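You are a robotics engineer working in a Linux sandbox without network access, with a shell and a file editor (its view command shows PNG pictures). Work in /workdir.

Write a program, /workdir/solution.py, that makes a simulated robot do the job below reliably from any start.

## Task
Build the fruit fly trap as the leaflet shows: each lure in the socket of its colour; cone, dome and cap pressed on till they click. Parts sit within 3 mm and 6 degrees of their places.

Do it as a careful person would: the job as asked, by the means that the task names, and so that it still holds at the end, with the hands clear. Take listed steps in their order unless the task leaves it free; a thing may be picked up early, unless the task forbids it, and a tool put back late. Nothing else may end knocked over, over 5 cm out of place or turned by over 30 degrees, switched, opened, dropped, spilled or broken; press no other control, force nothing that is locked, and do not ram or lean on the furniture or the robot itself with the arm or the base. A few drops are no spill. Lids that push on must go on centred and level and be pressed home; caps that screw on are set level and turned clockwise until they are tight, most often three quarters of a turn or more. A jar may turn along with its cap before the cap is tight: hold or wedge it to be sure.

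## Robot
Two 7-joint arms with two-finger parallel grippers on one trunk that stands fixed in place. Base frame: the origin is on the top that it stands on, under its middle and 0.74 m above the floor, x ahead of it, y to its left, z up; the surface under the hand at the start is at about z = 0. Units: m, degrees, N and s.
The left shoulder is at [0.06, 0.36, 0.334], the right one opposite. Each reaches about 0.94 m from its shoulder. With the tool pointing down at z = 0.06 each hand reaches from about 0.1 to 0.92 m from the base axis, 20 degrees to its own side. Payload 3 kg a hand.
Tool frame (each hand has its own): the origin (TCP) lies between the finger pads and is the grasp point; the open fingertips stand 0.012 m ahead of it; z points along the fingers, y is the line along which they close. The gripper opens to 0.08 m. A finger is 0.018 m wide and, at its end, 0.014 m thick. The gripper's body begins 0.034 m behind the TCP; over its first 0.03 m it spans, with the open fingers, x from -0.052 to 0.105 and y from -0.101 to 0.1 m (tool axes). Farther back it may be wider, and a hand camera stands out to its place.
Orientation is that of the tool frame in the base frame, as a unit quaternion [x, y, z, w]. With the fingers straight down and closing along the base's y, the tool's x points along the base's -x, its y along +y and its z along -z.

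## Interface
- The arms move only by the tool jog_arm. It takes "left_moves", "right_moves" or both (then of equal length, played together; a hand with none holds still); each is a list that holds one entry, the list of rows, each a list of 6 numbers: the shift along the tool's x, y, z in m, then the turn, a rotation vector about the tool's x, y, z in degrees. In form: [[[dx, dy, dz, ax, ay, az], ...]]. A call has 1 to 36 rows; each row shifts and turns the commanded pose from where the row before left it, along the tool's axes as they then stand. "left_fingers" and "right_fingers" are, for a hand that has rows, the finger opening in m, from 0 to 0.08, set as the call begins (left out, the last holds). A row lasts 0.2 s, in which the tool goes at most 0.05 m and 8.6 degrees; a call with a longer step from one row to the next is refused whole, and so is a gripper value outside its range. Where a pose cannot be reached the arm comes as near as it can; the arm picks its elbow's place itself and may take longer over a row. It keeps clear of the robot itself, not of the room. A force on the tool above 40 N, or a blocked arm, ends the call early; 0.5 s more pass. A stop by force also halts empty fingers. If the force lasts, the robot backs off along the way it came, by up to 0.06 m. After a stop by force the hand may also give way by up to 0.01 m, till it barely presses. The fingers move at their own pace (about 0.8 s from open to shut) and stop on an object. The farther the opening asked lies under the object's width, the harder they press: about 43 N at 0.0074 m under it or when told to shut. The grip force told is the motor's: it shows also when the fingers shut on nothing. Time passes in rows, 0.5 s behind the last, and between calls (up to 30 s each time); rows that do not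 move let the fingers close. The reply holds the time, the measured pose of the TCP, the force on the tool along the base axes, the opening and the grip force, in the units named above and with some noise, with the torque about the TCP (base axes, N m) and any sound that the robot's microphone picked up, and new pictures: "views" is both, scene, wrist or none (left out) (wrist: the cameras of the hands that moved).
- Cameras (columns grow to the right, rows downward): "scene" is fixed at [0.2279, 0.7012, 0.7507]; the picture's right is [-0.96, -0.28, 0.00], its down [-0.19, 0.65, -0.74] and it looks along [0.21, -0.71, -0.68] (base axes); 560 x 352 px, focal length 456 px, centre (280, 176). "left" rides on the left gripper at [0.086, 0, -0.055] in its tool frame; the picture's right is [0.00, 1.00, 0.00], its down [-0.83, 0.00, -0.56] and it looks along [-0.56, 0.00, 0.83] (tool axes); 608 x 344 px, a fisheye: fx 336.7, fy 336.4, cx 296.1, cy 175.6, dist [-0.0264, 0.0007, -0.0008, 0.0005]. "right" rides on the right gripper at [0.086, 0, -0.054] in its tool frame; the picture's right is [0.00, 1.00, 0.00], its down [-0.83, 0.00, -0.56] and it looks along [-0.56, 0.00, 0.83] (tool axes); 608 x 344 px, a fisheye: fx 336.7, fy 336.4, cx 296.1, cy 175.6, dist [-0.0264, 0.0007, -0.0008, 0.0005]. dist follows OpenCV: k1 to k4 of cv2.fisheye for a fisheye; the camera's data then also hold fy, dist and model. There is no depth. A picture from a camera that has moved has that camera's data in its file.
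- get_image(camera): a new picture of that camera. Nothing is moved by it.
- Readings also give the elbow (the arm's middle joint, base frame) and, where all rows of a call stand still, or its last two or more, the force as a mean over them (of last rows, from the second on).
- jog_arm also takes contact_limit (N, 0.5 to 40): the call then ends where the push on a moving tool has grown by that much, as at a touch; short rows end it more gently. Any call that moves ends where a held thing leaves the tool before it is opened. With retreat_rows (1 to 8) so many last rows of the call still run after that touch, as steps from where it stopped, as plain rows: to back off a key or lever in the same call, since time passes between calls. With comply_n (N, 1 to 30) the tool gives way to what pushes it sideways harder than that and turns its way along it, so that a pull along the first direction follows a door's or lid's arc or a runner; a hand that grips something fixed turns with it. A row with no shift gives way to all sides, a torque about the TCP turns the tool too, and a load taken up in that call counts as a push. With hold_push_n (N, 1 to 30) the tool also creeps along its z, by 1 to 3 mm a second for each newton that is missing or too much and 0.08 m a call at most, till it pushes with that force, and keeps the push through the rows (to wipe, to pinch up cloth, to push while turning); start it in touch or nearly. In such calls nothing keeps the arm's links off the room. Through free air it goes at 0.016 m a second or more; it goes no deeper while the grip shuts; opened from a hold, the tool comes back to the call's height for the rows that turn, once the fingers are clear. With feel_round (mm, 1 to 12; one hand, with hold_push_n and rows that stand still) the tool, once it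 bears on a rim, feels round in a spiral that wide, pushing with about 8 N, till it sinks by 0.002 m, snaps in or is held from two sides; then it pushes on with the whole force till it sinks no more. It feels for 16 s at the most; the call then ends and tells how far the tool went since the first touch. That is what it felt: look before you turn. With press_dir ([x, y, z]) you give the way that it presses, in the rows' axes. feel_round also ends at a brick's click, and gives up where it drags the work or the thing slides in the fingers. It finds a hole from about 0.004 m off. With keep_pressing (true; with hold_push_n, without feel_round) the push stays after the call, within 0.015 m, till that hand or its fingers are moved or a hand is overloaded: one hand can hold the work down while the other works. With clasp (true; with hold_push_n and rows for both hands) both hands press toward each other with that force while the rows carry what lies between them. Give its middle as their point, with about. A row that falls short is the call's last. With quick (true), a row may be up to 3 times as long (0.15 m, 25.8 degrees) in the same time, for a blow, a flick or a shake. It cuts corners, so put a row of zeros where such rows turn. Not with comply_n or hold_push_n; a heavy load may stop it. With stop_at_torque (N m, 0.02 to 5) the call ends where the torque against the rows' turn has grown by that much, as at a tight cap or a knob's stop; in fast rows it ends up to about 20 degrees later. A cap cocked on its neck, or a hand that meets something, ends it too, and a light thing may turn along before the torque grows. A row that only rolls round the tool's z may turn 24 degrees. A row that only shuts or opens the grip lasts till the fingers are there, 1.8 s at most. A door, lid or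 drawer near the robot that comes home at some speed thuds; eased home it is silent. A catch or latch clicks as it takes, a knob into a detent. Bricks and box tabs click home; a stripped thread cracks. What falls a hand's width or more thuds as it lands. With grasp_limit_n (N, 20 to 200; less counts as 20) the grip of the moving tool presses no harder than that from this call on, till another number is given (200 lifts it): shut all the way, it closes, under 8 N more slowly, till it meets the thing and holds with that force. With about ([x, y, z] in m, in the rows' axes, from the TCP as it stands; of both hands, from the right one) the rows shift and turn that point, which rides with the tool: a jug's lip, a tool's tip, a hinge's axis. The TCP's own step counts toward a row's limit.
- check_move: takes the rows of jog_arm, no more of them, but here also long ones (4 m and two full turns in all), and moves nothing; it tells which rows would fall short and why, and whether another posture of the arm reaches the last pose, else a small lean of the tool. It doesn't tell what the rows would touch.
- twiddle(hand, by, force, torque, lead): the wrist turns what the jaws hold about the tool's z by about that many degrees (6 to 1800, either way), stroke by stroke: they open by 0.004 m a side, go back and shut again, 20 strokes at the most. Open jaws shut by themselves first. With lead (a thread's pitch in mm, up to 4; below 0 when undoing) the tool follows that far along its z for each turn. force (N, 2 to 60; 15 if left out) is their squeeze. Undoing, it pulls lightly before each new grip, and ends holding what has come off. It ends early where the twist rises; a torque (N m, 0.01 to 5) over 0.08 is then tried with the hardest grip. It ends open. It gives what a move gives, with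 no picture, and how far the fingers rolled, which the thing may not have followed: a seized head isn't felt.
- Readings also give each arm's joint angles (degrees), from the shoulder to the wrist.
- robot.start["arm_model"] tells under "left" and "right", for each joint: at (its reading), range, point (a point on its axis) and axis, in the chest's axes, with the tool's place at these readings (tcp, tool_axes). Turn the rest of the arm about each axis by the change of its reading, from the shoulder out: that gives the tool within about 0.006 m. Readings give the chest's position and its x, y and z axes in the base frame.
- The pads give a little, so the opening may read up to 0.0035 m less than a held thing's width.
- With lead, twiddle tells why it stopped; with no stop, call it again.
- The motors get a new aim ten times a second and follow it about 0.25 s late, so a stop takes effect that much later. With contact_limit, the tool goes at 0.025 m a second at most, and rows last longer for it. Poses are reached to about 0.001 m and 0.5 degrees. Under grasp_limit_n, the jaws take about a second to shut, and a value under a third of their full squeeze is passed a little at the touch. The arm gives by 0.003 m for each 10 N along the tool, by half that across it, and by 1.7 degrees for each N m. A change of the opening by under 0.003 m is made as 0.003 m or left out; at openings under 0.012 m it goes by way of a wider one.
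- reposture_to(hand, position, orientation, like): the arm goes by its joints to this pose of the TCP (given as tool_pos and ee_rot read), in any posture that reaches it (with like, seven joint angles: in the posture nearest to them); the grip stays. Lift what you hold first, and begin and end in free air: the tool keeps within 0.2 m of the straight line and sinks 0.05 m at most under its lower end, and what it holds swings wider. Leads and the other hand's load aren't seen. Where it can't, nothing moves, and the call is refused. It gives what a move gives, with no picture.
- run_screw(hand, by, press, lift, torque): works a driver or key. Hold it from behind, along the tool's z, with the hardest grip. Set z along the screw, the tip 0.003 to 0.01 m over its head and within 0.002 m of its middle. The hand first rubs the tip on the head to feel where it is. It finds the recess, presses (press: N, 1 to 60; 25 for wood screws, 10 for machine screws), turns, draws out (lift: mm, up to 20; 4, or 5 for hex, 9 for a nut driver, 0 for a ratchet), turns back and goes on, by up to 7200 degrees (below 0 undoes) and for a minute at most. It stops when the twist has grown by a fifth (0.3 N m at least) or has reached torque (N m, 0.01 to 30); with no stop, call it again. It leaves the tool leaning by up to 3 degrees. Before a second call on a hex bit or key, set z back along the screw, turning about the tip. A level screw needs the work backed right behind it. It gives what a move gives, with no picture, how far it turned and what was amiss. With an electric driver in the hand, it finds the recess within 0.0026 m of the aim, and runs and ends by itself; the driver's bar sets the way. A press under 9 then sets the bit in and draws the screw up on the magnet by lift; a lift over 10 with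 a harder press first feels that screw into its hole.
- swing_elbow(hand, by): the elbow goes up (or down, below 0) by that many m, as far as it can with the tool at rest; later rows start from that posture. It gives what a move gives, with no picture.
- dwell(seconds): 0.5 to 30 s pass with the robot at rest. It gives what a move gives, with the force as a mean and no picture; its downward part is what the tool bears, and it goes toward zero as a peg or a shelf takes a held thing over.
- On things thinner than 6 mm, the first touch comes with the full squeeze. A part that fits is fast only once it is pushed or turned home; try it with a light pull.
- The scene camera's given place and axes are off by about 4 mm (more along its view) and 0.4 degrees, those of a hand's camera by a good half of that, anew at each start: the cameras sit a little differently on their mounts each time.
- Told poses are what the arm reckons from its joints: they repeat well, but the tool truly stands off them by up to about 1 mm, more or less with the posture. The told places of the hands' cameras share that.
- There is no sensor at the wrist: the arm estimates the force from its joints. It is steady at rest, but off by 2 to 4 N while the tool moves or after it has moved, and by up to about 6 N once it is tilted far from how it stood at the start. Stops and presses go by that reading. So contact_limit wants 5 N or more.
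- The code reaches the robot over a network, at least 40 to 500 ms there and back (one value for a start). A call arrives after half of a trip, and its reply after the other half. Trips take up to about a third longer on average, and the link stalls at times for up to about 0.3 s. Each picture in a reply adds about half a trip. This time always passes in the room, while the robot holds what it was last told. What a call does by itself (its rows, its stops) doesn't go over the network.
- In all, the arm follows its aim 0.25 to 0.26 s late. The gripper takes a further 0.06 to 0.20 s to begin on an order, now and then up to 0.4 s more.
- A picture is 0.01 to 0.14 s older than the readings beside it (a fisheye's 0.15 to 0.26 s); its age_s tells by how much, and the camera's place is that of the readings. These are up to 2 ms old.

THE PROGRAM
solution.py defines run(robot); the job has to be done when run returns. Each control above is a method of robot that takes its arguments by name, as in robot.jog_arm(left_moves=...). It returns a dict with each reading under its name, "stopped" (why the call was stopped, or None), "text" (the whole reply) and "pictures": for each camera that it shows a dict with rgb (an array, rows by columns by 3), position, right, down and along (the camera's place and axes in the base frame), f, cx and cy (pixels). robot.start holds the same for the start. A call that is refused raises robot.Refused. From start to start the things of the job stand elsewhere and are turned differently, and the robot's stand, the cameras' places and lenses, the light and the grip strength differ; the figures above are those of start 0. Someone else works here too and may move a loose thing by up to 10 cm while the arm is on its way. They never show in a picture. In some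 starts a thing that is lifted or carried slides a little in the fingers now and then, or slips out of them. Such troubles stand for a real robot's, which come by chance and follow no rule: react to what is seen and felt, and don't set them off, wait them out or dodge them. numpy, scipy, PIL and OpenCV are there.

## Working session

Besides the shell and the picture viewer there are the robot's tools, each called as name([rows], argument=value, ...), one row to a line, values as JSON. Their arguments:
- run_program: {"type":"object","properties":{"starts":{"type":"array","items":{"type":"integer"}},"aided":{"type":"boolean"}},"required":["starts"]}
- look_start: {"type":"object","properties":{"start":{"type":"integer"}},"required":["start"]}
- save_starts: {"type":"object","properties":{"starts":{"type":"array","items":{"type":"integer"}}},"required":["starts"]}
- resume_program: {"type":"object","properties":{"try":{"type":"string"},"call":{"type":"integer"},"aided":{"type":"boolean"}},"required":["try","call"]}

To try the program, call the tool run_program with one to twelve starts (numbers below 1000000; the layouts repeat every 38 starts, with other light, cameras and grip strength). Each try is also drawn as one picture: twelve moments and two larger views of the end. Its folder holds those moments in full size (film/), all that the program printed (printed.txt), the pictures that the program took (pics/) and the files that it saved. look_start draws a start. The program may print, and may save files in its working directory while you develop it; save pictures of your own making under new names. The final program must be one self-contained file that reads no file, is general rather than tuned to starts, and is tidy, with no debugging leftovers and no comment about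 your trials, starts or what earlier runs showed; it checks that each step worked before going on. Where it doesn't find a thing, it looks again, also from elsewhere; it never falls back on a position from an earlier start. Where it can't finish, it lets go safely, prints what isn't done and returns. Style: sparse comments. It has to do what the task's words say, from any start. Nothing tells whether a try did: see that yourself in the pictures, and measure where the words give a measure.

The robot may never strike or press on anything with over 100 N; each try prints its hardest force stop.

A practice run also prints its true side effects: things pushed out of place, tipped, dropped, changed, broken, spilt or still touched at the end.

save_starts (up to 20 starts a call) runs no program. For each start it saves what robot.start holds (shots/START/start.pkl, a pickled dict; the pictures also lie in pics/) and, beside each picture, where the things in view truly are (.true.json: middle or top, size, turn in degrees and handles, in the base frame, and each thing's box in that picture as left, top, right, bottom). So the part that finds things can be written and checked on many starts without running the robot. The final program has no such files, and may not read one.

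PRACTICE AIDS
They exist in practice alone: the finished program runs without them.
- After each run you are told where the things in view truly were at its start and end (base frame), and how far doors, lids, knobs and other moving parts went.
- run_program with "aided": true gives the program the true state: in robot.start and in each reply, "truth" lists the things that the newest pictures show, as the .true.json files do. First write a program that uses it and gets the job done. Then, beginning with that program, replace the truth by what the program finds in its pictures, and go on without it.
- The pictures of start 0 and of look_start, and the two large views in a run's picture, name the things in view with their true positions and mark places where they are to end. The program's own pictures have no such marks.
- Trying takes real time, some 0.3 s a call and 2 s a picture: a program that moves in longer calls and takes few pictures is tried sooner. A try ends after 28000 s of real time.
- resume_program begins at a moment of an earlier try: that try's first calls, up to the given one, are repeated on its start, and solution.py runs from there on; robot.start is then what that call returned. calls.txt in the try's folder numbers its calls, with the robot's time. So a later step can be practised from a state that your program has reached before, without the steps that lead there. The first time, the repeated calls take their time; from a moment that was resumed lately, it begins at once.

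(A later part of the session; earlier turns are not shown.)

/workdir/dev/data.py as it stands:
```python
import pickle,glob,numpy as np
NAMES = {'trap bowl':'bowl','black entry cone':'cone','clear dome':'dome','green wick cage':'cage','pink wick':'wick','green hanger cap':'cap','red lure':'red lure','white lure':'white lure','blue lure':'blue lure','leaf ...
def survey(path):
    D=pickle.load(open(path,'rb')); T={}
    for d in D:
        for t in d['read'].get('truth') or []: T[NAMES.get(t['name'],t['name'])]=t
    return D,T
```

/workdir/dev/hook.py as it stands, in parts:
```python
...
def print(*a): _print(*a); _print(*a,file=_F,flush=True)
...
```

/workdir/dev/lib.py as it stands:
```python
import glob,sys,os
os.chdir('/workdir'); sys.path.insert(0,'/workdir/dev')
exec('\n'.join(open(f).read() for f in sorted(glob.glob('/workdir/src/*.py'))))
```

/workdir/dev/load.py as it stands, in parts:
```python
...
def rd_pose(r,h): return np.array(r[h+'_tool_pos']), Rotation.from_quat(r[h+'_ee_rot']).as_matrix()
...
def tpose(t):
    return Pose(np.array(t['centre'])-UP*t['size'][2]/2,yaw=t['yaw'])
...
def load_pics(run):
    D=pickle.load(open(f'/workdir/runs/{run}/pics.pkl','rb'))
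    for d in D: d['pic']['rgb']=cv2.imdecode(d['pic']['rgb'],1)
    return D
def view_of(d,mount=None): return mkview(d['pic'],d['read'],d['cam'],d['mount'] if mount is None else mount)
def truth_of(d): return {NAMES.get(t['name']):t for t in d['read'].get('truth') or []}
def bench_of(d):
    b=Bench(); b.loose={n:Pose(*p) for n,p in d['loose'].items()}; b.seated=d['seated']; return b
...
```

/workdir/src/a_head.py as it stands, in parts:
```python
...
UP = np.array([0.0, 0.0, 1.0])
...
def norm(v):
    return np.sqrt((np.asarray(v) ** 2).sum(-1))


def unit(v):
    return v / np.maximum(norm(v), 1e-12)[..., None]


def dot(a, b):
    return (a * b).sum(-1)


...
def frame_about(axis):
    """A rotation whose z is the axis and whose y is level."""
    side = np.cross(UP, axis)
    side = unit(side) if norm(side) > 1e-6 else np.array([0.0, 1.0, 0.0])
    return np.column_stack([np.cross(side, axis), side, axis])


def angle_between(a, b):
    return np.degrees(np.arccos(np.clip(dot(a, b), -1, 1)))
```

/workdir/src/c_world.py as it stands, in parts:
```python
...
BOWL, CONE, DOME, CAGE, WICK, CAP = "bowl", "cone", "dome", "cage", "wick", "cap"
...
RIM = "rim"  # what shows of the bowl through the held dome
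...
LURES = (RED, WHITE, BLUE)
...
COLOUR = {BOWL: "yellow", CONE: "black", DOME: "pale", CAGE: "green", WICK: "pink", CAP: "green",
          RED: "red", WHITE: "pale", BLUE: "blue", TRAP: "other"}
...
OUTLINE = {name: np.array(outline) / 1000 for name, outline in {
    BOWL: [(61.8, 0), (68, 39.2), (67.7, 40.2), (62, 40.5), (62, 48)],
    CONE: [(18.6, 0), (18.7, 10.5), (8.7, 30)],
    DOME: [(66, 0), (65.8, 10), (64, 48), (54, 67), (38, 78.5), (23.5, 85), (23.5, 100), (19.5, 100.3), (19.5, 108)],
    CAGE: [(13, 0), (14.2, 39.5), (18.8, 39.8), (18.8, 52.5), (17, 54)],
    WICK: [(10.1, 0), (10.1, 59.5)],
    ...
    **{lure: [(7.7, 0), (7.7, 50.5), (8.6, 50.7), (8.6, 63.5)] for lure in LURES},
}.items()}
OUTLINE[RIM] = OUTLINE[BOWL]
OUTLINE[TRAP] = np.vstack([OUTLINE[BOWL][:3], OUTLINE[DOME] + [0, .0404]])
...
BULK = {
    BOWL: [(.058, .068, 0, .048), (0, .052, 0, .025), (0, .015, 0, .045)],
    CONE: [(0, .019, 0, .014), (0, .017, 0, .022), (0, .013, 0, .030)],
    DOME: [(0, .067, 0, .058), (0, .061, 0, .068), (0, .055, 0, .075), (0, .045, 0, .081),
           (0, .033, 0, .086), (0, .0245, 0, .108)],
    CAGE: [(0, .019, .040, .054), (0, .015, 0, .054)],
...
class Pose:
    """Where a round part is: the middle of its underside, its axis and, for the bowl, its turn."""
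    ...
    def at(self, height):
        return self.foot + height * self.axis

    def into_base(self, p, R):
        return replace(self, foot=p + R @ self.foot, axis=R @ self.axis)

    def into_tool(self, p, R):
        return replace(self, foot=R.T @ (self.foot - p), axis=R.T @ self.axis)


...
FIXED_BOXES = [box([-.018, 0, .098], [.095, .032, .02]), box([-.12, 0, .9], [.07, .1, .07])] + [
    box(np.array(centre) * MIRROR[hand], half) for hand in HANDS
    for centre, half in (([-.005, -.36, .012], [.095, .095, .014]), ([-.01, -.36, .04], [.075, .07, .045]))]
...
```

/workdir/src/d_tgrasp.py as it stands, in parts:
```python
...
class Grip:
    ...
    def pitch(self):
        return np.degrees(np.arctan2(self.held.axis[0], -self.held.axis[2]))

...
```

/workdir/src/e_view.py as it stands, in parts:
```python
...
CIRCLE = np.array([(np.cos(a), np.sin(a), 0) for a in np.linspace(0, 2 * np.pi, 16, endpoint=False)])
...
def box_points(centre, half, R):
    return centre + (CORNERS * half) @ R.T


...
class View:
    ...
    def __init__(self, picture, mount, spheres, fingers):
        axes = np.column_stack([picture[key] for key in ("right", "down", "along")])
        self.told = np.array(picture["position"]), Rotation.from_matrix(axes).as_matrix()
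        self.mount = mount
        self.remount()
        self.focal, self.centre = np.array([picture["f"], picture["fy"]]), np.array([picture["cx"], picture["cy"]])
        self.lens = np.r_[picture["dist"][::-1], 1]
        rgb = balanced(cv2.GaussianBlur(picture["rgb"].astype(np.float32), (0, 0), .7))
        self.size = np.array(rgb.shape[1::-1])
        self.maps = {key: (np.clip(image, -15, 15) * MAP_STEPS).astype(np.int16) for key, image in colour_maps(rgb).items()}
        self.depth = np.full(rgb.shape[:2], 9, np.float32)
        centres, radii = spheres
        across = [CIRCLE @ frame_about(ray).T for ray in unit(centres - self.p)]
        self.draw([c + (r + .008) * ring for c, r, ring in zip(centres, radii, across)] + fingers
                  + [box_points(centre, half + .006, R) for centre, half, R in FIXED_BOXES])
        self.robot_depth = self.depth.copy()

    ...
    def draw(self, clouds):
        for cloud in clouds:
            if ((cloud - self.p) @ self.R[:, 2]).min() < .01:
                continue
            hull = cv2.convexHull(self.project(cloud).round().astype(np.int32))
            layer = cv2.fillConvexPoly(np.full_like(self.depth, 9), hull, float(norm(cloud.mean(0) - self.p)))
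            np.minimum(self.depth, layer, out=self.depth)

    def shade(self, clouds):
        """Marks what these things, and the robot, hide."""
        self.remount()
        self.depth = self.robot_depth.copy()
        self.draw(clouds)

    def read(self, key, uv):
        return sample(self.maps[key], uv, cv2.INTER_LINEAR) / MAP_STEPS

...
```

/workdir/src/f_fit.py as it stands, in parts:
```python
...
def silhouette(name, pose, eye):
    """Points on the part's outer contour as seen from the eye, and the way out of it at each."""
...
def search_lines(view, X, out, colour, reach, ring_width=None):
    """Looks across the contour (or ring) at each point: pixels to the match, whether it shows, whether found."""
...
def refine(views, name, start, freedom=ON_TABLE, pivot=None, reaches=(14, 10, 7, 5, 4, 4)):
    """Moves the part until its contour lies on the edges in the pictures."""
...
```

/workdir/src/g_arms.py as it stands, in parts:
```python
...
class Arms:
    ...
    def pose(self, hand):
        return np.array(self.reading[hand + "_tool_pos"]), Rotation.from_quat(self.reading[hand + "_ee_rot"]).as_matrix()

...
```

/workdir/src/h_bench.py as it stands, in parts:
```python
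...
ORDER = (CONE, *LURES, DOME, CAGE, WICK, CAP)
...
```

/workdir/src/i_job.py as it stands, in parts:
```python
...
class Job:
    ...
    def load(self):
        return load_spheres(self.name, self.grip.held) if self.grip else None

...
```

```bash
cd /workdir && python - <<'EOF'
import re
s=open('src/e_view.py').read()
old=s[s.index("        centres, radii = spheres\n"):s.index("        self.robot_depth")]
new='''        self.draw(fingers)
        self.depth[self.depth < 8] = 0
        centres, radii = spheres
        across = [CIRCLE @ frame_about(ray).T for ray in unit(centres - self.p)]
        self.draw([c + (r + .008) * ring for c, r, ring in zip(centres, radii, across)]
                  + [box_points(centre, half + .006, R) for centre, half, R in FIXED_BOXES])
'''
s=s.replace(old,new); open('src/e_view.py','w').write(s)
EOF
cat > dev/shape2.py <<'EOF'
exec(open('/workdir/dev/load.py').read())
from scipy.optimize import least_squares
PAR={CONE:(lambda a:[(a[0],0),(a[1],a[2]),(a[3],30)],[18.6,18.7,10.5,8.7]),
 DOME:(lambda a:[(a[0],0),(a[1],10),(a[2],48),(a[3],59),(a[4],67),(a[5],78.5),(23.5,a[6]),(23.5,100),(19.5,100.3),(19.5,108)],[66,65.8,64,60,54,38,85]),
 CAGE:(lambda a:[(a[0],0),(a[1],4),(a[2],a[3]),(a[4],a[3]+.3),(a[4],52.5),(a[5],54)],[12.5,13.5,14.2,39.5,18.8,17]),
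 WICK:(lambda a:[(a[0],0),(a[1],2.5),(a[1],57.5),(a[2],60)],[8.5,9.8,8]),
 CAP:(lambda a:[(a[0],0),(a[1],a[2]),(a[3],a[4])],[24,24.2,34.5,22,36.5]),
 'lure':(lambda a:[(a[0],0),(a[1],1.5),(a[1],50.5),(a[2],50.7),(a[2],62.5),(a[3],64)],[7,7.6,8.5,7.6])}
def setshape(k,a):
    for n in (LURES if k=='lure' else [k]): OUTLINE[n]=np.array(PAR[k][0](a))/1000
def collect(store,v,n,pose):
    X,out=silhouette(n,pose,v.p); off,sh,hit=search_lines(v,X,out,COLOUR[n],5); k=sh&hit; px=norm(X-v.p)/v.focal[0]
    d=X-pose.foot; z=d@pose.axis; rad=d-z[:,None]*pose.axis; rz=np.c_[norm(rad),z]; o=OUTLINE[n]; U=np.linspace(0,len(o)-1,40*(len(o)-1)+1)
    poly=np.c_[np.interp(U,range(len(o)),o[:,0]),np.interp(U,range(len(o)),o[:,1])]; u=U[norm(rz[:,None]-poly).argmin(1)]
    store.setdefault('lure' if n in LURES else n,[]).append(np.c_[u,dot(out,unit(rad))/px,out@pose.axis/px,off,px][k])
A={k:np.array(v[1],float) for k,v in PAR.items()}
for k in A: setshape(k,A[k])
S=[]
for f in sorted(glob.glob('runs/01[1-9]*/pics.pkl'))+['runs/009_start7/pics.pkl']:
    D=load_pics(f.split('/')[1]); P=[d for d in D if d['tag']=='pick']
    for d in P:
        p,R=rd_pose(d['read'],d['cam']); T=truth_of(d)
        n=min((n for n in T if n in ORDER),key=lambda n:norm(np.array(T[n]['centre'])-p-R[:,2]*.05),default=None)
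        if n is None or T[n]['tilt']>1 or T[n]['foot_top_z'][0]>.001 or norm(np.array(T[n]['centre'])-p)>.16: continue
        v=view_of(d); b=bench_of(d); b.loose.pop(n,0); b.shade([v],n); v.maps={k:v.maps[k] for k in (COLOUR[n],'tone','dark')}
        S.append([v,n,tpose(T[n])])
print(len(S))
for it in range(7):
    store={}
    for s in S:
        s[2]=refine([s[0]],s[1],s[2],reaches=(6,5,4)).pose; collect(store,*s)
    for k in A:
        Z=np.vstack(store[k]); a0=np.array(PAR[k][1]); o0=np.array(PAR[k][0](A[k]))/1000
        def f(a):
            d=np.array(PAR[k][0](a))/1000-o0; i=range(len(d))
            return np.r_[np.interp(Z[:,0],i,d[:,0])*Z[:,1]+np.interp(Z[:,0],i,d[:,1])*Z[:,2]-Z[:,3],(a-a0)*.3,(a-A[k])*.5]
        r=least_squares(f,A[k],loss='cauchy',f_scale=1.); A[k]=r.x; setshape(k,A[k]); e=r.fun[:len(Z)]; close=Z[:,4]<.00045
        if it in(0,5,6): print(k,len(Z),r.x.round(2),'med %.2f'%np.median(np.abs(e)),'close bias %.2f'%np.median(-e[close]),'far bias %.2f'%np.median(-e[~close]))
EOF
python dev/shape2.py
```

```text
80
cone 730 [18.64 18.92  9.75  8.86] med 0.54 close bias 0.04 far bias -0.04
dome 1019 [65.43 66.46 64.32 59.54 55.14 38.   85.  ] med 1.11 close bias -0.08 far bias -0.05
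cage 554 [13.35 13.91 13.75 41.46 19.14 17.72] med 0.75 close bias -0.00 far bias 0.10
wick 632 [9.02 9.94 8.45] med 0.93 close bias -0.71 far bias 0.51
cap 509 [24.07 24.38 34.4  22.54 36.79] med 0.40 close bias -0.12 far bias 0.00
lure 2454 [6.95 7.76 8.73 7.83] med 0.61 close bias -0.08 far bias 0.04
cone 740 [18.73 18.91  9.42  8.87] med 0.48 close bias 0.07 far bias -0.06
dome 1028 [65.01 65.25 64.84 58.96 54.45 38.   85.  ] med 0.54 close bias 0.11 far bias -0.04
cage 597 [13.6  13.85 13.97 41.43 19.25 17.92] med 0.35 close bias 0.01 far bias 0.00
wick 620 [ 8.8  10.22  9.37] med 0.34 close bias -0.34 far bias 0.07
cap 512 [24.23 24.41 34.16 22.29 36.66] med 0.31 close bias -0.07 far bias 0.00
lure 2444 [6.89 7.94 8.82 7.71] med 0.57 close bias -0.05 far bias 0.12
cone 740 [18.74 18.92  9.4   8.86] med 0.47 close bias 0.07 far bias -0.06
dome 1028 [65.07 64.73 64.85 58.82 54.44 38.   85.  ] med 0.45 close bias 0.15 far bias -0.04
cage 598 [13.61 13.86 13.97 41.42 19.25 17.9 ] med 0.36 close bias -0.00 far bias 0.00
wick 619 [ 8.72 10.21  9.4 ] med 0.33 close bias -0.33 far bias 0.07
cap 513 [24.26 24.41 34.13 22.24 36.69] med 0.31 close bias -0.07 far bias -0.00
lure 2471 [6.89 7.95 8.82 7.67] med 0.57 close bias -0.05 far bias 0.12
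```

```bash
cd /workdir && python - <<'EOF'
s=open('src/c_world.py').read()
old=s[s.index("    CONE: [(18.6, 0)"):s.index("}.items()}\nOUTLINE[RIM]")]
new='''    CONE: [(18.7, 0), (18.9, 9.4), (8.9, 30)],
    DOME: [(65.1, 0), (64.9, 48), (59, 59), (54.4, 67), (38, 78.5), (23.5, 85), (23.5, 100), (19.5, 100.3), (19.5, 108)],
    CAGE: [(13.6, 0), (14, 41.4), (19.2, 41.7), (19.2, 52.5), (17.9, 54)],
    WICK: [(8.7, 0), (10.1, 2.5), (10.1, 57.5), (8.9, 60)],
    CAP: [(24.3, 0), (24.4, 34.1), (22.2, 36.7)],
    **{lure: [(6.9, 0), (7.9, 1.5), (7.9, 50.5), (8.7, 50.7), (8.7, 62.5), (7.7, 64)] for lure in LURES},
'''
open('src/c_world.py','w').write(s.replace(old,new))
EOF
cat > dev/t10.py <<'EOF'
exec(open('/workdir/dev/load.py').read())
def mm(v): return '[%5.1f %5.1f %5.1f]'%tuple(np.array(v)*1000)
def err(n,pose,T):
    t=T[n]; return pose.at(BULK[n][-1][3]/2)-t['centre']
def fr(R,axis,side,along,tilt):
    across=np.cross(R[:,1],axis)
    F=np.zeros((6,6)); F[0,:3]=across*side; F[1,:3]=R[:,1]*.001; F[2,:3]=axis*along; F[3,3:]=R[:,1]*tilt; F[4,3:]=across*.01
    return F
names=sys.argv[1].split(',')
for f in sorted(glob.glob('runs/01[1-9]*/pics.pkl'))+['runs/009_start7/pics.pkl']:
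    D=load_pics(f.split('/')[1]); cur=None;cnt=0
    for i,d in enumerate(D):
        if not d['held'] or d['tag'] not in('aim','set_down') or not any(k in d['name'] for k in names): continue
        n=d['name']
        if D[i-1]['tag']=='pick':
            g=D[i-1]; v=view_of(g); v.shade([]); p,R=rd_pose(g['read'],g['cam']); pose=Pose(*g['loose'][n])
            F=np.zeros((6,6)); F[0,0]=F[1,1]=.002; F[3,3]=F[4,4]=.02
            fit=refine([v],n,pose,F,pose.foot,(10,7,5,4,4)); cur=fit.pose.into_tool(p,R); cnt=0
            print(f.split('/')[1],n,'pitch %.0f'%Grip(cur,0).pitch(),'pre',mm(err(n,pose,truth_of(D[i-2]))),'grasp %.2f'%fit.score,mm(err(n,fit.pose,truth_of(g))),'tilt %d/%.1f'%(truth_of(g)[n]['tilt'],angle_between(fit.pose.axis,UP)),mm(cur.foot))
        cnt+=1
        if cnt>3: continue
        v=view_of(d); v.shade([]); p,R=rd_pose(d['read'],d['cam']); h=cur.into_base(p,R); T=truth_of(d); s='     z%.3f tilt %d asis %s'%(h.foot[2],T[n]['tilt'],mm(err(n,h,T)))
        for F,re in ((fr(R,h.axis,.0004,.0002,.03),(8,6,4,4)),(fr(R,h.axis,.0004,.004,.08),(30,20,14,10,7,5,4))):
            fit=refine([v],n,h,F,p,re); t=fit.pose.into_tool(p,R)
            s+=' | %.2f e%s d%s %4.1f'%(fit.score,mm(err(n,fit.pose,T)),mm(np.array([np.cross(R[:,1],h.axis),R[:,1],h.axis])@(fit.pose.foot-h.foot)),Grip(t,0).pitch()-Grip(cur,0).pitch())
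        print(s)
EOF
python dev/t10.py lure
```

```text
011_start0 red lure pitch -36 pre [ -0.8   0.2   0.0] grasp 0.78 [ -1.6   0.4  -0.0] tilt 1/1.2 [ 36.5  -0.2  52.6]
     z0.092 tilt 1 asis [ -1.0  -0.4  -0.2] | 0.79 e[ -1.8  -1.0  -0.1] d[  1.1   0.9   0.2]  1.0 | 0.80 e[ -0.8  -1.4   1.1] d[ -0.9   0.9   1.3] -0.8
     z0.032 tilt 1 asis [ -1.3  -0.1  -0.6] | 0.61 e[ -1.9  -0.4  -0.5] d[  0.9   0.2   0.1]  0.7 | 0.65 e[ -2.8  -0.3   0.9] d[  2.8   0.4   1.6]  2.5
011_start0 white lure pitch -1 pre [  0.3  -1.0   0.0] grasp 0.77 [  0.5  -1.7  -0.0] tilt 1/0.8 [  0.5   0.3  59.9]
     z0.091 tilt 1 asis [  0.8  -1.3  -0.6] | 0.76 e[  0.8  -1.4  -0.5] d[ -0.1   0.0   0.1] -0.2 | 0.79 e[  1.0  -1.1   0.0] d[ -0.5   0.1   0.6] -0.4
     z0.033 tilt 1 asis [  0.6  -1.9   0.2] | 0.70 e[  0.7  -1.7   0.3] d[ -0.6  -0.0   0.1] -0.6 | 0.70 e[  1.0  -1.4   0.6] d[ -1.4   0.1   0.4] -1.3
011_start0 blue lure pitch -0 pre [  0.6  -0.9   0.0] grasp 0.79 [ -0.2  -1.7  -0.0] tilt 2/1.2 [ -0.4  -0.2  61.2]
     z0.092 tilt 0 asis [ -1.6  -0.1  -0.1] | 0.68 e[ -1.1  -0.9  -0.1] d[ -0.9   1.1   0.0] -0.8 | 0.73 e[ -0.9  -1.4   0.1] d[ -1.4   1.5   0.2] -1.2
     z0.033 tilt 0 asis [ -1.2  -0.5  -0.3] | 0.59 e[ -0.9  -1.2  -0.3] d[ -0.6   0.8   0.1] -0.6 | 0.65 e[ -0.4  -1.8   0.0] d[ -1.7   1.7   0.4] -1.5
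011_start22 red lure pitch 0 pre [ -1.4   1.0   0.0] grasp 0.73 [ -1.4   1.0  -0.0] tilt 1/0.8 [  0.2  -0.3  60.3]
     z0.092 tilt 1 asis [ -1.3  -1.3   0.1] | 0.79 e[ -1.9  -0.8   0.0] d[ -0.1   0.8  -0.1]  0.0 | 0.80 e[ -1.9  -0.6  -0.1] d[  0.0   0.9  -0.2] -0.0
     z0.033 tilt 1 asis [ -1.8  -1.6  -0.2] | 0.58 e[ -2.6  -1.2  -0.2] d[ -0.6   0.9   0.0] -0.5 | 0.73 e[ -3.0  -1.0  -0.2] d[ -0.9   1.5   0.0] -0.9
011_start22 white lure pitch -24 pre [  0.0   0.3   0.0] grasp 0.73 [  0.3  -0.5  -0.0] tilt 1/0.1 [ 26.5  -0.4  57.3]
     z0.092 tilt 1 asis [  0.9  -0.4   0.2] | 0.67 e[  0.9  -0.7   0.2] d[  0.0   0.1   0.0]  0.0 | 0.69 e[  0.5  -0.6  -0.4] d[  0.9   0.2  -0.6]  0.8
     z0.034 tilt 1 asis [  0.4   0.1  -0.2] | 0.61 e[  1.7  -0.3  -0.3] d[ -2.5  -0.2  -0.0] -2.1 | 0.60 e[  2.3  -0.4  -0.3] d[ -3.9  -0.2  -0.1] -3.5
011_start22 blue lure pitch -36 pre [ -1.1   0.4   0.0] grasp 0.72 [ -0.5  -0.1  -0.0] tilt 1/0.6 [ 37.9  -0.0  51.0]
     z0.092 tilt 0 asis [ -0.3   0.6  -0.2] | 0.83 e[ -0.7   0.5  -0.3] d[  0.7   0.3  -0.1]  0.6 | 0.84 e[ -0.9   0.6  -0.5] d[  1.1   0.3  -0.3]  1.0
     z0.034 tilt 0 asis [ -1.1   0.8  -0.3] | 0.67 e[ -1.8   0.4  -0.4] d[  0.8   0.5  -0.1]  0.6 | 0.69 e[ -2.2   0.6  -0.6] d[  1.8   0.9  -0.3]  1.6
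011_start24 red lure pitch 1 pre [  0.0   1.1   0.0] grasp 0.76 [ -0.1   0.6  -0.0] tilt 1/0.3 [ -0.9   0.1  60.2]
     z0.092 tilt 1 asis [ -0.0   1.1  -0.1] | 0.59 e[  0.2   1.0  -0.1] d[  0.4  -0.2   0.0]  0.3 | 0.65 e[  0.7   1.0  -0.1] d[  1.2  -0.4  -0.0]  1.1
     z0.034 tilt 1 asis [  0.4   0.9  -0.4] | 0.67 e[  0.5   0.6  -0.4] d[  0.0  -0.5   0.0] -0.0 | 0.69 e[  0.5   0.4  -0.3] d[  0.0  -0.8   0.1]  0.0
011_start24 white lure pitch -0 pre [ -0.3  -0.2   0.0] grasp 0.80 [ -0.4   0.0  -0.0] tilt 0/0.3 [ -0.4   0.6  60.2]
     z0.092 tilt 1 asis [  0.3  -1.1   0.0] | 0.82 e[  0.3  -0.4   0.1] d[  0.6  -0.6   0.1]  0.4 | 0.83 e[  0.6  -0.5   0.5] d[  0.3  -0.7   0.5]  0.4
     z0.033 tilt 0 asis [ -0.4  -0.4   0.4] | 0.75 e[ -0.3   0.3   0.5] d[  0.4  -0.6   0.1]  0.3 | 0.77 e[ -0.1   0.3   0.7] d[  0.2  -0.8   0.3]  0.3
011_start24 blue lure pitch -12 pre [ -0.6   0.5   0.0] grasp 0.62 [ -1.5   0.9  -0.0] tilt 0/0.3 [ 11.9   0.1  60.2]
     z0.092 tilt 0 asis [ -1.0  -1.0  -0.4] | 0.83 e[ -0.4  -0.9  -0.6] d[ -0.8   0.6  -0.2] -0.7 | 0.85 e[ -0.5  -1.2  -0.9] d[ -0.4   0.6  -0.5] -0.5
     z0.033 tilt 0 asis [ -0.6  -1.3  -0.2] | 0.63 e[  0.0  -1.2  -0.2] d[ -0.9   0.4  -0.0] -0.8 | 0.66 e[  0.3  -1.4  -0.2] d[ -1.0   1.0  -0.0] -1.0
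011_start6 red lure pitch -36 pre [ -1.2   0.8   0.0] grasp 0.63 [ -2.3   1.0  -0.0] tilt 0/0.3 [ 36.0   0.9  51.2]
     z0.092 tilt 0 asis [ -2.2  -1.8  -0.3] | 0.61 e[ -1.4  -1.2  -0.4] d[ -2.1  -0.1  -0.1] -1.8 | 0.74 e[ -2.6  -1.8  -2.3] d[  0.6   0.0  -2.0]  0.5
     z0.033 tilt 0 asis [ -1.2  -2.3  -0.4] | 0.57 e[ -1.0  -1.6  -0.5] d[ -0.9  -0.3  -0.0] -0.8 | 0.70 e[ -2.0  -2.0  -2.5] d[  1.3  -0.4  -2.1]  1.1
     z0.092 tilt 2 asis [ -1.3   3.5   2.3] | 0.65 e[ -1.6   3.5   2.3] d[  0.0   0.2  -0.0] -0.0 | 0.86 e[ -1.6   2.8  -1.5] d[ -1.3   0.3  -3.8] -1.3
011_start8 red lure pitch -1 pre [  0.2  -0.8   0.0] grasp 0.78 [ -1.1  -1.1  -0.0] tilt 1/0.8 [ -0.2   0.4  59.8]
     z0.092 tilt 1 asis [ -1.6  -1.0   0.7] | 0.67 e[ -1.4  -0.8   0.7] d[ -0.5  -0.3  -0.0] -0.5 | 0.82 e[ -3.5  -0.6  -6.2] d[  4.4  -0.6  -6.8]  4.2
     z0.033 tilt 1 asis [ -1.5  -1.7   0.8] | 0.51 e[ -1.0  -1.5   0.8] d[ -1.1  -0.2  -0.0] -0.9 | 0.68 e[  0.5  -1.4   5.3] d[ -4.5  -0.5   4.6] -4.3
011_start8 white lure pitch -12 pre [  0.3  -0.1   0.0] grasp 0.72 [ -0.0  -0.5  -0.0] tilt 0/0.1 [ 12.5   0.2  60.3]
     z0.092 tilt 0 asis [  0.2  -0.6   0.2] | 0.75 e[ -0.0  -0.3   0.3] d[ -0.8  -0.2   0.1] -0.7 | 0.81 e[ -0.2   0.1   0.9] d[ -1.5  -0.3   0.7] -1.3
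     z0.033 tilt 0 asis [ -0.1  -0.6   0.2] | 0.63 e[ -0.0  -0.5   0.3] d[ -0.2   0.1   0.1] -0.2 | 0.71 e[  0.1  -0.0   1.0] d[ -0.9   0.4   0.8] -0.7
011_start8 blue lure pitch -0 pre [ -0.2  -0.4   0.0] grasp 0.81 [ -0.6   0.2  -0.0] tilt 1/0.8 [ -0.6  -0.3  60.1]
     z0.092 tilt 1 asis [ -0.4   0.6   0.4] | 0.84 e[ -0.4   0.9   0.3] d[  0.4   0.0  -0.1]  0.4 | 0.84 e[ -0.3   1.0   0.2] d[  0.5   0.0  -0.2]  0.3
     z0.033 tilt 1 asis [ -0.8   0.5  -0.2] | 0.68 e[ -1.1   0.6  -0.2] d[ -0.3   0.2   0.0] -0.2 | 0.68 e[ -1.1   0.6  -0.2] d[ -0.3   0.2   0.0] -0.3
009_start7 red lure pitch 0 pre [ -0.0   0.6   0.0] grasp 0.73 [ -0.2  -0.4  -0.0] tilt 1/0.8 [ -0.8  -0.4  60.8]
     z0.092 tilt 1 asis [ -0.1   0.5  -0.1] | 0.65 e[ -0.1   0.5  -0.1] d[ -0.1  -0.0  -0.0] -0.1 | 0.81 e[  0.4  -1.9  -8.5] d[  4.9  -0.1  -8.3]  4.6
     z0.033 tilt 1 asis [ -0.3   0.4  -0.2] | 0.56 e[ -0.4   0.7  -0.2] d[ -0.7  -0.0   0.0] -0.7 | 0.62 e[ -0.3  -1.7  -7.1] d[  4.1  -0.8  -6.9]  3.9
009_start7 white lure pitch -0 pre [  0.6   0.7   0.0] grasp 0.83 [  0.9   1.0  -0.0] tilt 1/1.1 [ -0.2  -0.6  59.9]
     z0.092 tilt 2 asis [ -0.3   0.9  -0.3] | 0.74 e[ -0.3   0.5  -0.3] d[ -0.3  -0.5   0.0] -0.3 | 0.74 e[ -0.4   0.4   0.0] d[ -0.6  -0.5   0.3] -0.4
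     z0.033 tilt 1 asis [ -0.3   0.3  -0.2] | 0.81 e[ -0.1  -0.2  -0.2] d[ -0.1  -0.6   0.0] -0.1 | 0.82 e[ -0.2  -0.3  -0.0] d[ -0.2  -0.7   0.2] -0.1
009_start7 blue lure pitch 0 pre [  0.1   1.1   0.0] grasp 0.84 [  0.4   0.9  -0.0] tilt 1/1.3 [ -0.3  -0.2  61.4]
     z0.092 tilt 1 asis [  0.4   1.1  -0.0] | 0.77 e[  0.2   1.1   0.0] d[ -0.3  -0.1   0.0] -0.2 | 0.78 e[  0.1   1.1   0.1] d[ -0.4  -0.2   0.1] -0.3
     z0.033 tilt 1 asis [  0.1   0.8  -0.5] | 0.56 e[  0.3   0.8  -0.5] d[  0.4   0.2   0.0]  0.3 | 0.65 e[  2.0  -0.4  -0.7] d[  4.8   0.0  -0.1]  4.5
```

```bash
cd /workdir && python dev/t10.py cone,dome,cage,wick,cap | cut -c1-190
```

```text
011_start0 cone pitch -0 pre [ -0.2  -1.5   0.0] grasp 0.32 [ -0.0   0.1  -0.0] tilt 0/0.1 [ -0.3  -0.1  13.8]
     z0.084 tilt 0 asis [  0.6  -0.0  -0.4] | 0.43 e[  0.1  -0.6  -0.4] d[  0.0   0.7   0.0] -0.3 | 0.55 e[ -0.1  -1.3   0.2] d[ -0.1   1.5   0.6] -0.3
     z0.053 tilt 0 asis [ -0.1  -0.2   0.7] | 0.43 e[ -0.3  -0.5   0.7] d[ -0.1   0.4   0.0] -0.2 | 0.53 e[ -0.6  -1.3   1.2] d[  0.1   1.2   0.5]  0.8
011_start0 dome pitch 0 pre [  1.2   1.0   0.0] grasp 0.74 [  1.0   0.6  -0.0] tilt 0/0.2 [ -0.2   0.1  99.6]
     z0.099 tilt 0 asis [ -0.1   0.6  -0.3] | 0.50 e[ -0.3   0.4  -0.2] d[ -0.7   0.4   0.1] -0.4 | 0.52 e[ -0.4   0.4   0.1] d[ -0.6   0.3   0.4] -0.4
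     z0.057 tilt 0 asis [ -0.5   1.2   6.6] | 0.22 e[ -0.3   0.7   6.6] d[ -0.9  -0.5  -0.0] -0.5 | 0.65 e[ -1.4  -0.1   0.5] d[ -3.3   0.5  -6.1] -2.0
     z0.099 tilt 0 asis [  0.3   0.3   6.2] | 0.23 e[  0.2   0.5   6.2] d[  0.1   0.2  -0.0]  0.0 | 0.65 e[ -0.7  -0.4  -0.1] d[ -2.8   0.3  -6.3] -1.7
011_start1 cone pitch -13 pre [ -1.3  -1.0   0.0] grasp 0.48 [ -1.9  -0.1  -0.0] tilt 0/0.2 [  2.9   0.6  15.5]
     z0.084 tilt 0 asis [ -0.8  -0.2  -0.5] | 0.64 e[ -1.0  -0.4  -0.4] d[ -0.0   0.1   0.1] -0.9 | 0.66 e[ -0.7  -0.3  -0.2] d[ -0.3   0.1   0.3] -1.0
     z0.053 tilt 0 asis [ -1.1  -1.0  -0.5] | 0.40 e[ -1.0  -1.1  -0.5] d[ -0.1   0.1  -0.0]  0.0 | 0.48 e[ -1.1  -1.1  -1.3] d[  1.3   0.1  -0.8]  4.8
011_start22 cone pitch -0 pre [ -1.6   0.5   0.0] grasp 0.55 [ -1.6   1.2  -0.0] tilt 0/0.1 [ -0.4   1.0  13.2]
     z0.084 tilt 0 asis [ -1.2   1.4  -0.2] | 0.53 e[ -1.3   0.9  -0.2] d[ -0.0  -0.5   0.0] -0.5 | 0.56 e[ -1.5   0.9   0.1] d[ -0.3  -0.5   0.3] -1.1
     z0.053 tilt 0 asis [ -1.2   1.0  -0.2] | 0.60 e[ -1.4   0.8  -0.2] d[ -0.0  -0.2   0.0]  0.2 | 0.62 e[ -1.5   0.8  -0.2] d[  0.2  -0.3   0.0]  1.3
011_start22 dome pitch 0 pre [ -1.0  -0.4   0.0] grasp 0.72 [ -0.5   1.0  -0.0] tilt 0/0.1 [ -0.0   1.2 100.6]
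     z0.099 tilt 0 asis [ -0.7   0.6  -0.1] | 0.54 e[ -1.2   0.6  -0.1] d[ -0.6   0.4  -0.0] -0.3 | 0.53 e[ -1.6  -0.3  -0.8] d[ -2.9   0.6  -0.7] -1.7
     z0.056 tilt 0 asis [ -0.5   0.6   0.2] | 0.50 e[ -0.9   0.7   0.2] d[ -0.3   0.5  -0.0] -0.2 | 0.60 e[ -1.5  -0.6  -0.5] d[ -3.5   0.5  -0.7] -2.1
011_start22 cage pitch -12 pre [  0.2  -1.3   0.0] grasp 0.83 [  0.2  -1.3  -0.0] tilt 0/0.3 [ 10.9   0.7  52.7]
     z0.186 tilt 0 asis [ -0.9  -0.0  -0.4] | 0.85 e[ -0.6  -0.4  -0.5] d[ -0.7  -0.0  -0.1] -0.5 | 0.86 e[ -0.7  -0.2  -0.7] d[ -0.4  -0.0  -0.3] -0.3
     z0.156 tilt 0 asis [ -1.1  -0.4  -0.5] | 0.83 e[ -0.9  -0.6  -0.7] d[ -0.3  -0.1  -0.2] -0.2 | 0.84 e[ -1.1  -0.4  -0.9] d[  0.0  -0.1  -0.4]  0.0
011_start22 wick pitch -0 pre [ -2.3  -0.9   0.0] grasp 0.55 [ -1.0  -0.8  -0.0] tilt 1/0.8 [ -0.3  -0.6  59.3]
     z0.199 tilt 1 asis [  0.3  -1.6  -0.2] | 0.52 e[  0.7  -1.0  -0.1] d[  0.5  -0.8   0.1]  0.4 | 0.44 e[  0.1  -1.1   0.0] d[  1.1  -0.2   0.2]  1.0
     z0.168 tilt 1 asis [  0.4  -1.1  -0.0] | 0.55 e[  0.7  -0.6   0.0] d[  0.5  -0.6   0.0]  0.4 | 0.51 e[  0.4  -0.5   0.1] d[  1.0  -0.3   0.1]  0.9
011_start22 cap pitch 0 pre [  0.5   1.7   0.5] grasp 0.69 [  0.3   0.8   0.5] tilt 0/0.2 [ -1.0  -0.5  29.9]
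     z0.204 tilt 0 asis [  0.7   0.9   0.2] | 0.62 e[  0.5   0.6   0.3] d[  0.8   0.3   0.1]  1.1 | 0.57 e[  0.8   0.5   0.9] d[  0.6   0.4   0.7]  1.1
     z0.178 tilt 0 asis [ -0.1   0.8  -0.3] | 0.58 e[  0.1   0.5  -0.3] d[  0.1   0.3   0.0]  0.2 | 0.58 e[  0.1   0.5  -0.2] d[  0.0   0.3   0.1]  0.2
011_start24 cone pitch -0 pre [ -0.4   0.3   0.0] grasp 0.57 [ -0.5   0.3  -0.0] tilt 0/0.1 [ -0.7  -0.0  14.2]
     z0.084 tilt 0 asis [  0.5  -0.4  -0.3] | 0.55 e[  0.2   0.1  -0.1] d[  0.7  -0.0   0.2]  0.3 | 0.69 e[  0.7  -0.4   1.0] d[  0.2  -0.1   1.3]  1.0
     z0.053 tilt 0 asis [ -0.4   0.1  -0.4] | 0.37 e[ -0.5   0.0  -0.4] d[  0.0   0.2   0.0] -0.0 | 0.37 e[ -0.3   0.0  -0.0] d[  0.1  -0.0   0.4]  0.4
011_start24 dome pitch 0 pre [ -0.4  -0.3   0.0] grasp 0.76 [ -0.3   0.1  -0.0] tilt 0/0.2 [  0.3   0.1  99.6]
     z0.099 tilt 0 asis [  0.0  -0.1  -0.1] | 0.48 e[  0.2  -0.4  -0.1] d[  0.6   0.1   0.0]  0.4 | 0.45 e[  0.2  -0.4   0.2] d[  0.6   0.0   0.3]  0.3
     z0.056 tilt 0 asis [  0.4  -0.6  -0.4] | 0.44 e[  0.4  -0.5  -0.3] d[ -0.2  -0.1   0.1] -0.1 | 0.65 e[  0.8   0.8  -0.3] d[ -3.2   0.0   0.2] -1.9
011_start24 cage pitch 0 pre [  1.8   1.3   0.0] grasp 0.81 [  1.7   1.0  -0.0] tilt 0/0.2 [  0.1   0.5  51.6]
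     z0.185 tilt 0 asis [ -2.3   1.5   0.3] | 0.81 e[ -1.2   1.7   0.3] d[ -1.1  -0.9   0.0] -0.9 | 0.82 e[ -1.2   1.7   0.3] d[ -1.1  -1.0  -0.0] -0.9
     z0.156 tilt 0 asis [ -2.3   1.2   0.4] | 0.79 e[ -1.2   1.3   0.3] d[ -1.2  -0.9  -0.0] -0.9 | 0.80 e[ -1.2   1.4   0.2] d[ -1.1  -1.0  -0.2] -0.9
011_start24 wick pitch 0 pre [  0.6   0.1   0.0] grasp 0.55 [ -0.1  -1.5  -0.0] tilt 0/0.5 [ -0.2   1.1  59.0]
     z0.199 tilt 0 asis [  0.4  -1.1  -0.7] | 0.57 e[  0.2  -1.0  -0.6] d[  0.3  -0.1   0.1]  0.2 | 0.58 e[  0.4  -1.0  -0.2] d[  0.1  -0.1   0.5]  0.1
     z0.168 tilt 0 asis [  0.2  -1.4  -0.0] | 0.56 e[ -0.0  -1.2   0.1] d[  0.4  -0.2   0.1]  0.2 | 0.57 e[  0.1  -1.2   0.6] d[  0.3  -0.3   0.6]  0.3
011_start24 cap pitch -0 pre [ -0.5   0.6   0.5] grasp 0.71 [ -0.8   0.1   0.5] tilt 0/0.1 [  0.2  -0.1  30.1]
     z0.204 tilt 0 asis [ -1.0  -0.2   0.1] | 0.67 e[ -1.0  -0.4   0.1] d[  0.3   0.2  -0.0]  0.4 | 0.68 e[ -1.0  -0.4  -0.3] d[  0.7   0.2  -0.4]  1.2
     z0.178 tilt 0 asis [ -1.1  -0.2  -0.1] | 0.54 e[ -0.8  -0.6  -0.2] d[ -0.1   0.5  -0.1] -0.0 | 0.58 e[ -0.9  -0.7  -1.1] d[  0.4   0.6  -1.0]  0.7
011_start6 cone pitch 12 pre [ -0.2  -0.5   0.0] grasp 0.44 [ -0.2  -0.6  -0.0] tilt 0/0.2 [ -3.3   0.1  14.6]
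     z0.084 tilt 0 asis [ -0.7  -0.0   0.4] | 0.46 e[ -0.5   0.2   0.4] d[  0.0   0.3   0.0]  0.1 | 0.45 e[ -0.6   0.2   0.7] d[ -0.1   0.3   0.3] -0.2
     z0.052 tilt 0 asis [ -1.0  -0.5   0.4] | 0.35 e[ -0.8  -0.4   0.4] d[  0.1   0.2   0.0]  0.2 | 0.40 e[ -1.1  -0.3   1.9] d[ -0.8   0.1   1.5] -2.3
011_start8 cone pitch -0 pre [  0.5  -0.2   0.0] grasp 0.57 [  0.7  -0.3  -0.0] tilt 0/0.1 [ -0.1   0.5  12.8]
     z0.084 tilt 0 asis [ -0.2  -0.7   0.1] | 0.67 e[  0.3  -0.1   0.2] d[  0.2  -0.7   0.1] -0.2 | 0.69 e[  0.5  -0.4   0.7] d[ -0.1  -0.8   0.6]  0.0
     z0.054 tilt 0 asis [ -0.5  -0.5  -0.5] | 0.40 e[ -0.5  -0.5  -0.5] d[  0.0  -0.0  -0.0]  0.2 | 0.46 e[ -0.1  -0.4   0.0] d[  0.3  -0.4   0.5]  1.7
011_start8 dome pitch -25 pre [  1.0   1.5   0.0] grasp 0.52 [  0.9   0.1  -0.0] tilt 0/0.5 [ 40.9   1.1  93.9]
     z0.099 tilt 0 asis [  0.1   0.2   0.4] | 0.49 e[ -0.0  -0.1   0.5] d[  0.7   0.0   0.1]  0.4 | 0.57 e[ -0.2  -0.8   1.3] d[  2.1  -0.1   0.9]  1.2
     z0.056 tilt 0 asis [  0.6  -0.0   0.4] | 0.46 e[  0.4  -0.2   0.5] d[  0.6  -0.3   0.1]  0.3 | 0.55 e[  0.3  -0.7   1.0] d[  1.5  -0.4   0.6]  0.8
011_start8 cage pitch 24 pre [ -0.1  -0.4   0.0] grasp 0.64 [ -0.3  -0.3  -0.0] tilt 0/0.9 [-22.0  -0.1  50.0]
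     z0.185 tilt 0 asis [ -0.4  -0.4  -0.8] | 0.68 e[ -0.7  -0.0  -0.8] d[ -0.2   0.7   0.0] -0.4 | 0.72 e[ -1.1  -0.2   1.2] d[ -0.8   0.8   2.0] -0.8
     z0.156 tilt 0 asis [ -0.2   0.2  -0.1] | 0.66 e[ -0.5   0.5  -0.1] d[ -0.4   0.6   0.0] -0.7 | 0.70 e[ -1.9  -0.3   2.3] d[ -3.5   0.6   2.4] -3.8
011_start8 wick pitch -0 pre [  0.5  -0.9   0.0] grasp 0.52 [  0.1  -1.4  -0.0] tilt 0/0.5 [ -1.0   0.1  58.9]
     z0.199 tilt 0 asis [  0.1  -1.4  -0.1] | 0.53 e[ -0.3  -1.3  -0.0] d[ -0.2  -0.5   0.1] -0.3 | 0.54 e[ -0.3  -1.1   0.2] d[ -0.4  -0.6   0.3] -0.4
     z0.168 tilt 1 asis [  0.3  -1.1   0.2] | 0.54 e[ -0.2  -1.0   0.3] d[ -0.1  -0.5   0.1] -0.2 | 0.54 e[  0.0  -0.7   0.7] d[ -0.7  -0.4   0.5] -0.7
011_start8 cap pitch -0 pre [  0.5   0.2   0.5] grasp 0.70 [  0.0  -0.1   0.5] tilt 0/0.3 [ -0.3   0.1  29.9]
     z0.204 tilt 0 asis [  0.3  -0.3  -0.2] | 0.72 e[  0.2  -0.2  -0.2] d[  0.3   0.0   0.0]  0.4 | 0.71 e[  0.2  -0.3  -0.2] d[  0.4   0.0  -0.0]  0.6
     z0.178 tilt 0 asis [  0.1   0.3   0.7] | 0.52 e[  0.2   0.3   0.7] d[ -0.2  -0.1  -0.0] -0.2 | 0.55 e[  0.1   0.4   0.3] d[  0.1  -0.1  -0.4]  0.2
009_start7 cone pitch -0 pre [ -0.4   0.1   0.0] grasp 0.65 [ -0.1   0.6  -0.0] tilt 0/0.1 [  0.5  -0.1  12.1]
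     z0.084 tilt 0 asis [  0.0   0.5   0.2] | 0.60 e[  0.0   0.7   0.2] d[ -0.2   0.0  -0.0] -0.0 | 0.60 e[  0.0   0.6   0.1] d[ -0.2   0.0  -0.1] -0.3
     z0.053 tilt 0 asis [ -0.0   0.4  -0.1] | 0.52 e[  0.2   0.6  -0.1] d[ -0.1   0.2  -0.0]  0.3 | 0.55 e[  0.2   0.6  -0.4] d[  0.5   0.2  -0.3]  2.4
009_start7 dome pitch 0 pre [  0.6   0.6   0.0] grasp 0.79 [  0.1   1.1  -0.0] tilt 0/0.1 [  0.0   0.6  99.4]
     z0.099 tilt 0 asis [  0.2   1.0   0.1] | 0.58 e[  0.4   1.0   0.0] d[  0.3  -0.1  -0.1]  0.2 | 0.59 e[  0.4   1.0  -0.2] d[  0.1  -0.1  -0.3]  0.0
     z0.056 tilt 0 asis [  0.2   1.6  -0.2] | 0.49 e[  0.4   1.5  -0.3] d[  0.3  -0.2  -0.1]  0.2 | 0.63 e[ -1.1   0.8  -0.7] d[ -3.5  -0.2  -0.5] -2.1
009_start7 cage pitch 1 pre [  0.8  -0.1   0.0] grasp 0.81 [  0.4   0.3  -0.0] tilt 0/0.5 [ -0.4  -0.1  52.6]
     z0.183 tilt 0 asis [  0.2   0.8  -0.3] | 0.81 e[  0.8   0.6  -0.1] d[  0.8  -0.0   0.2]  0.4 | 0.84 e[  0.5   0.7   0.5] d[  0.2   0.0   0.8] -0.1
     z0.156 tilt 1 asis [ -0.2   0.8  -0.2] | 0.81 e[  0.3   0.8  -0.0] d[  0.6   0.1   0.2]  0.2 | 0.83 e[  0.0   0.9   0.4] d[  0.2   0.2   0.6] -0.1
009_start7 wick pitch -0 pre [ -0.2   1.2   0.0] grasp 0.57 [  0.6  -0.6  -0.0] tilt 0/0.3 [  0.2   0.6  58.7]
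     z0.199 tilt 0 asis [  0.5   0.0  -0.4] | 0.58 e[  0.6  -0.4  -0.4] d[  0.0   0.5   0.0] -0.0 | 0.56 e[  0.5  -0.3  -0.6] d[  0.2   0.4  -0.2]  0.2
     z0.171 tilt 0 asis [ -0.0  -0.9  -0.5] | 0.56 e[  0.0  -1.0  -0.5] d[ -0.1   0.1   0.0] -0.1 | 0.56 e[ -0.2  -0.9  -0.5] d[  0.3  -0.0  -0.0]  0.3
009_start7 cap pitch 12 pre [ -0.3   0.2   0.5] grasp 0.74 [ -0.5   0.4   0.5] tilt 0/0.2 [ -7.4   0.3  30.4]
     z0.204 tilt 4 asis [  0.2   0.5   1.3] | 0.64 e[  0.4   0.3   1.2] d[ -0.8   0.1  -0.1] -1.2 | 0.73 e[  0.2   0.4  -0.1] d[ -0.4   0.1  -1.4] -0.9
     z0.179 tilt 4 asis [ -0.4   0.2   1.1] | 0.58 e[  0.0   0.3   1.0] d[ -1.2  -0.3  -0.1] -1.8 | 0.63 e[ -0.2   0.4   0.0] d[ -1.1  -0.3  -1.0] -1.9
```

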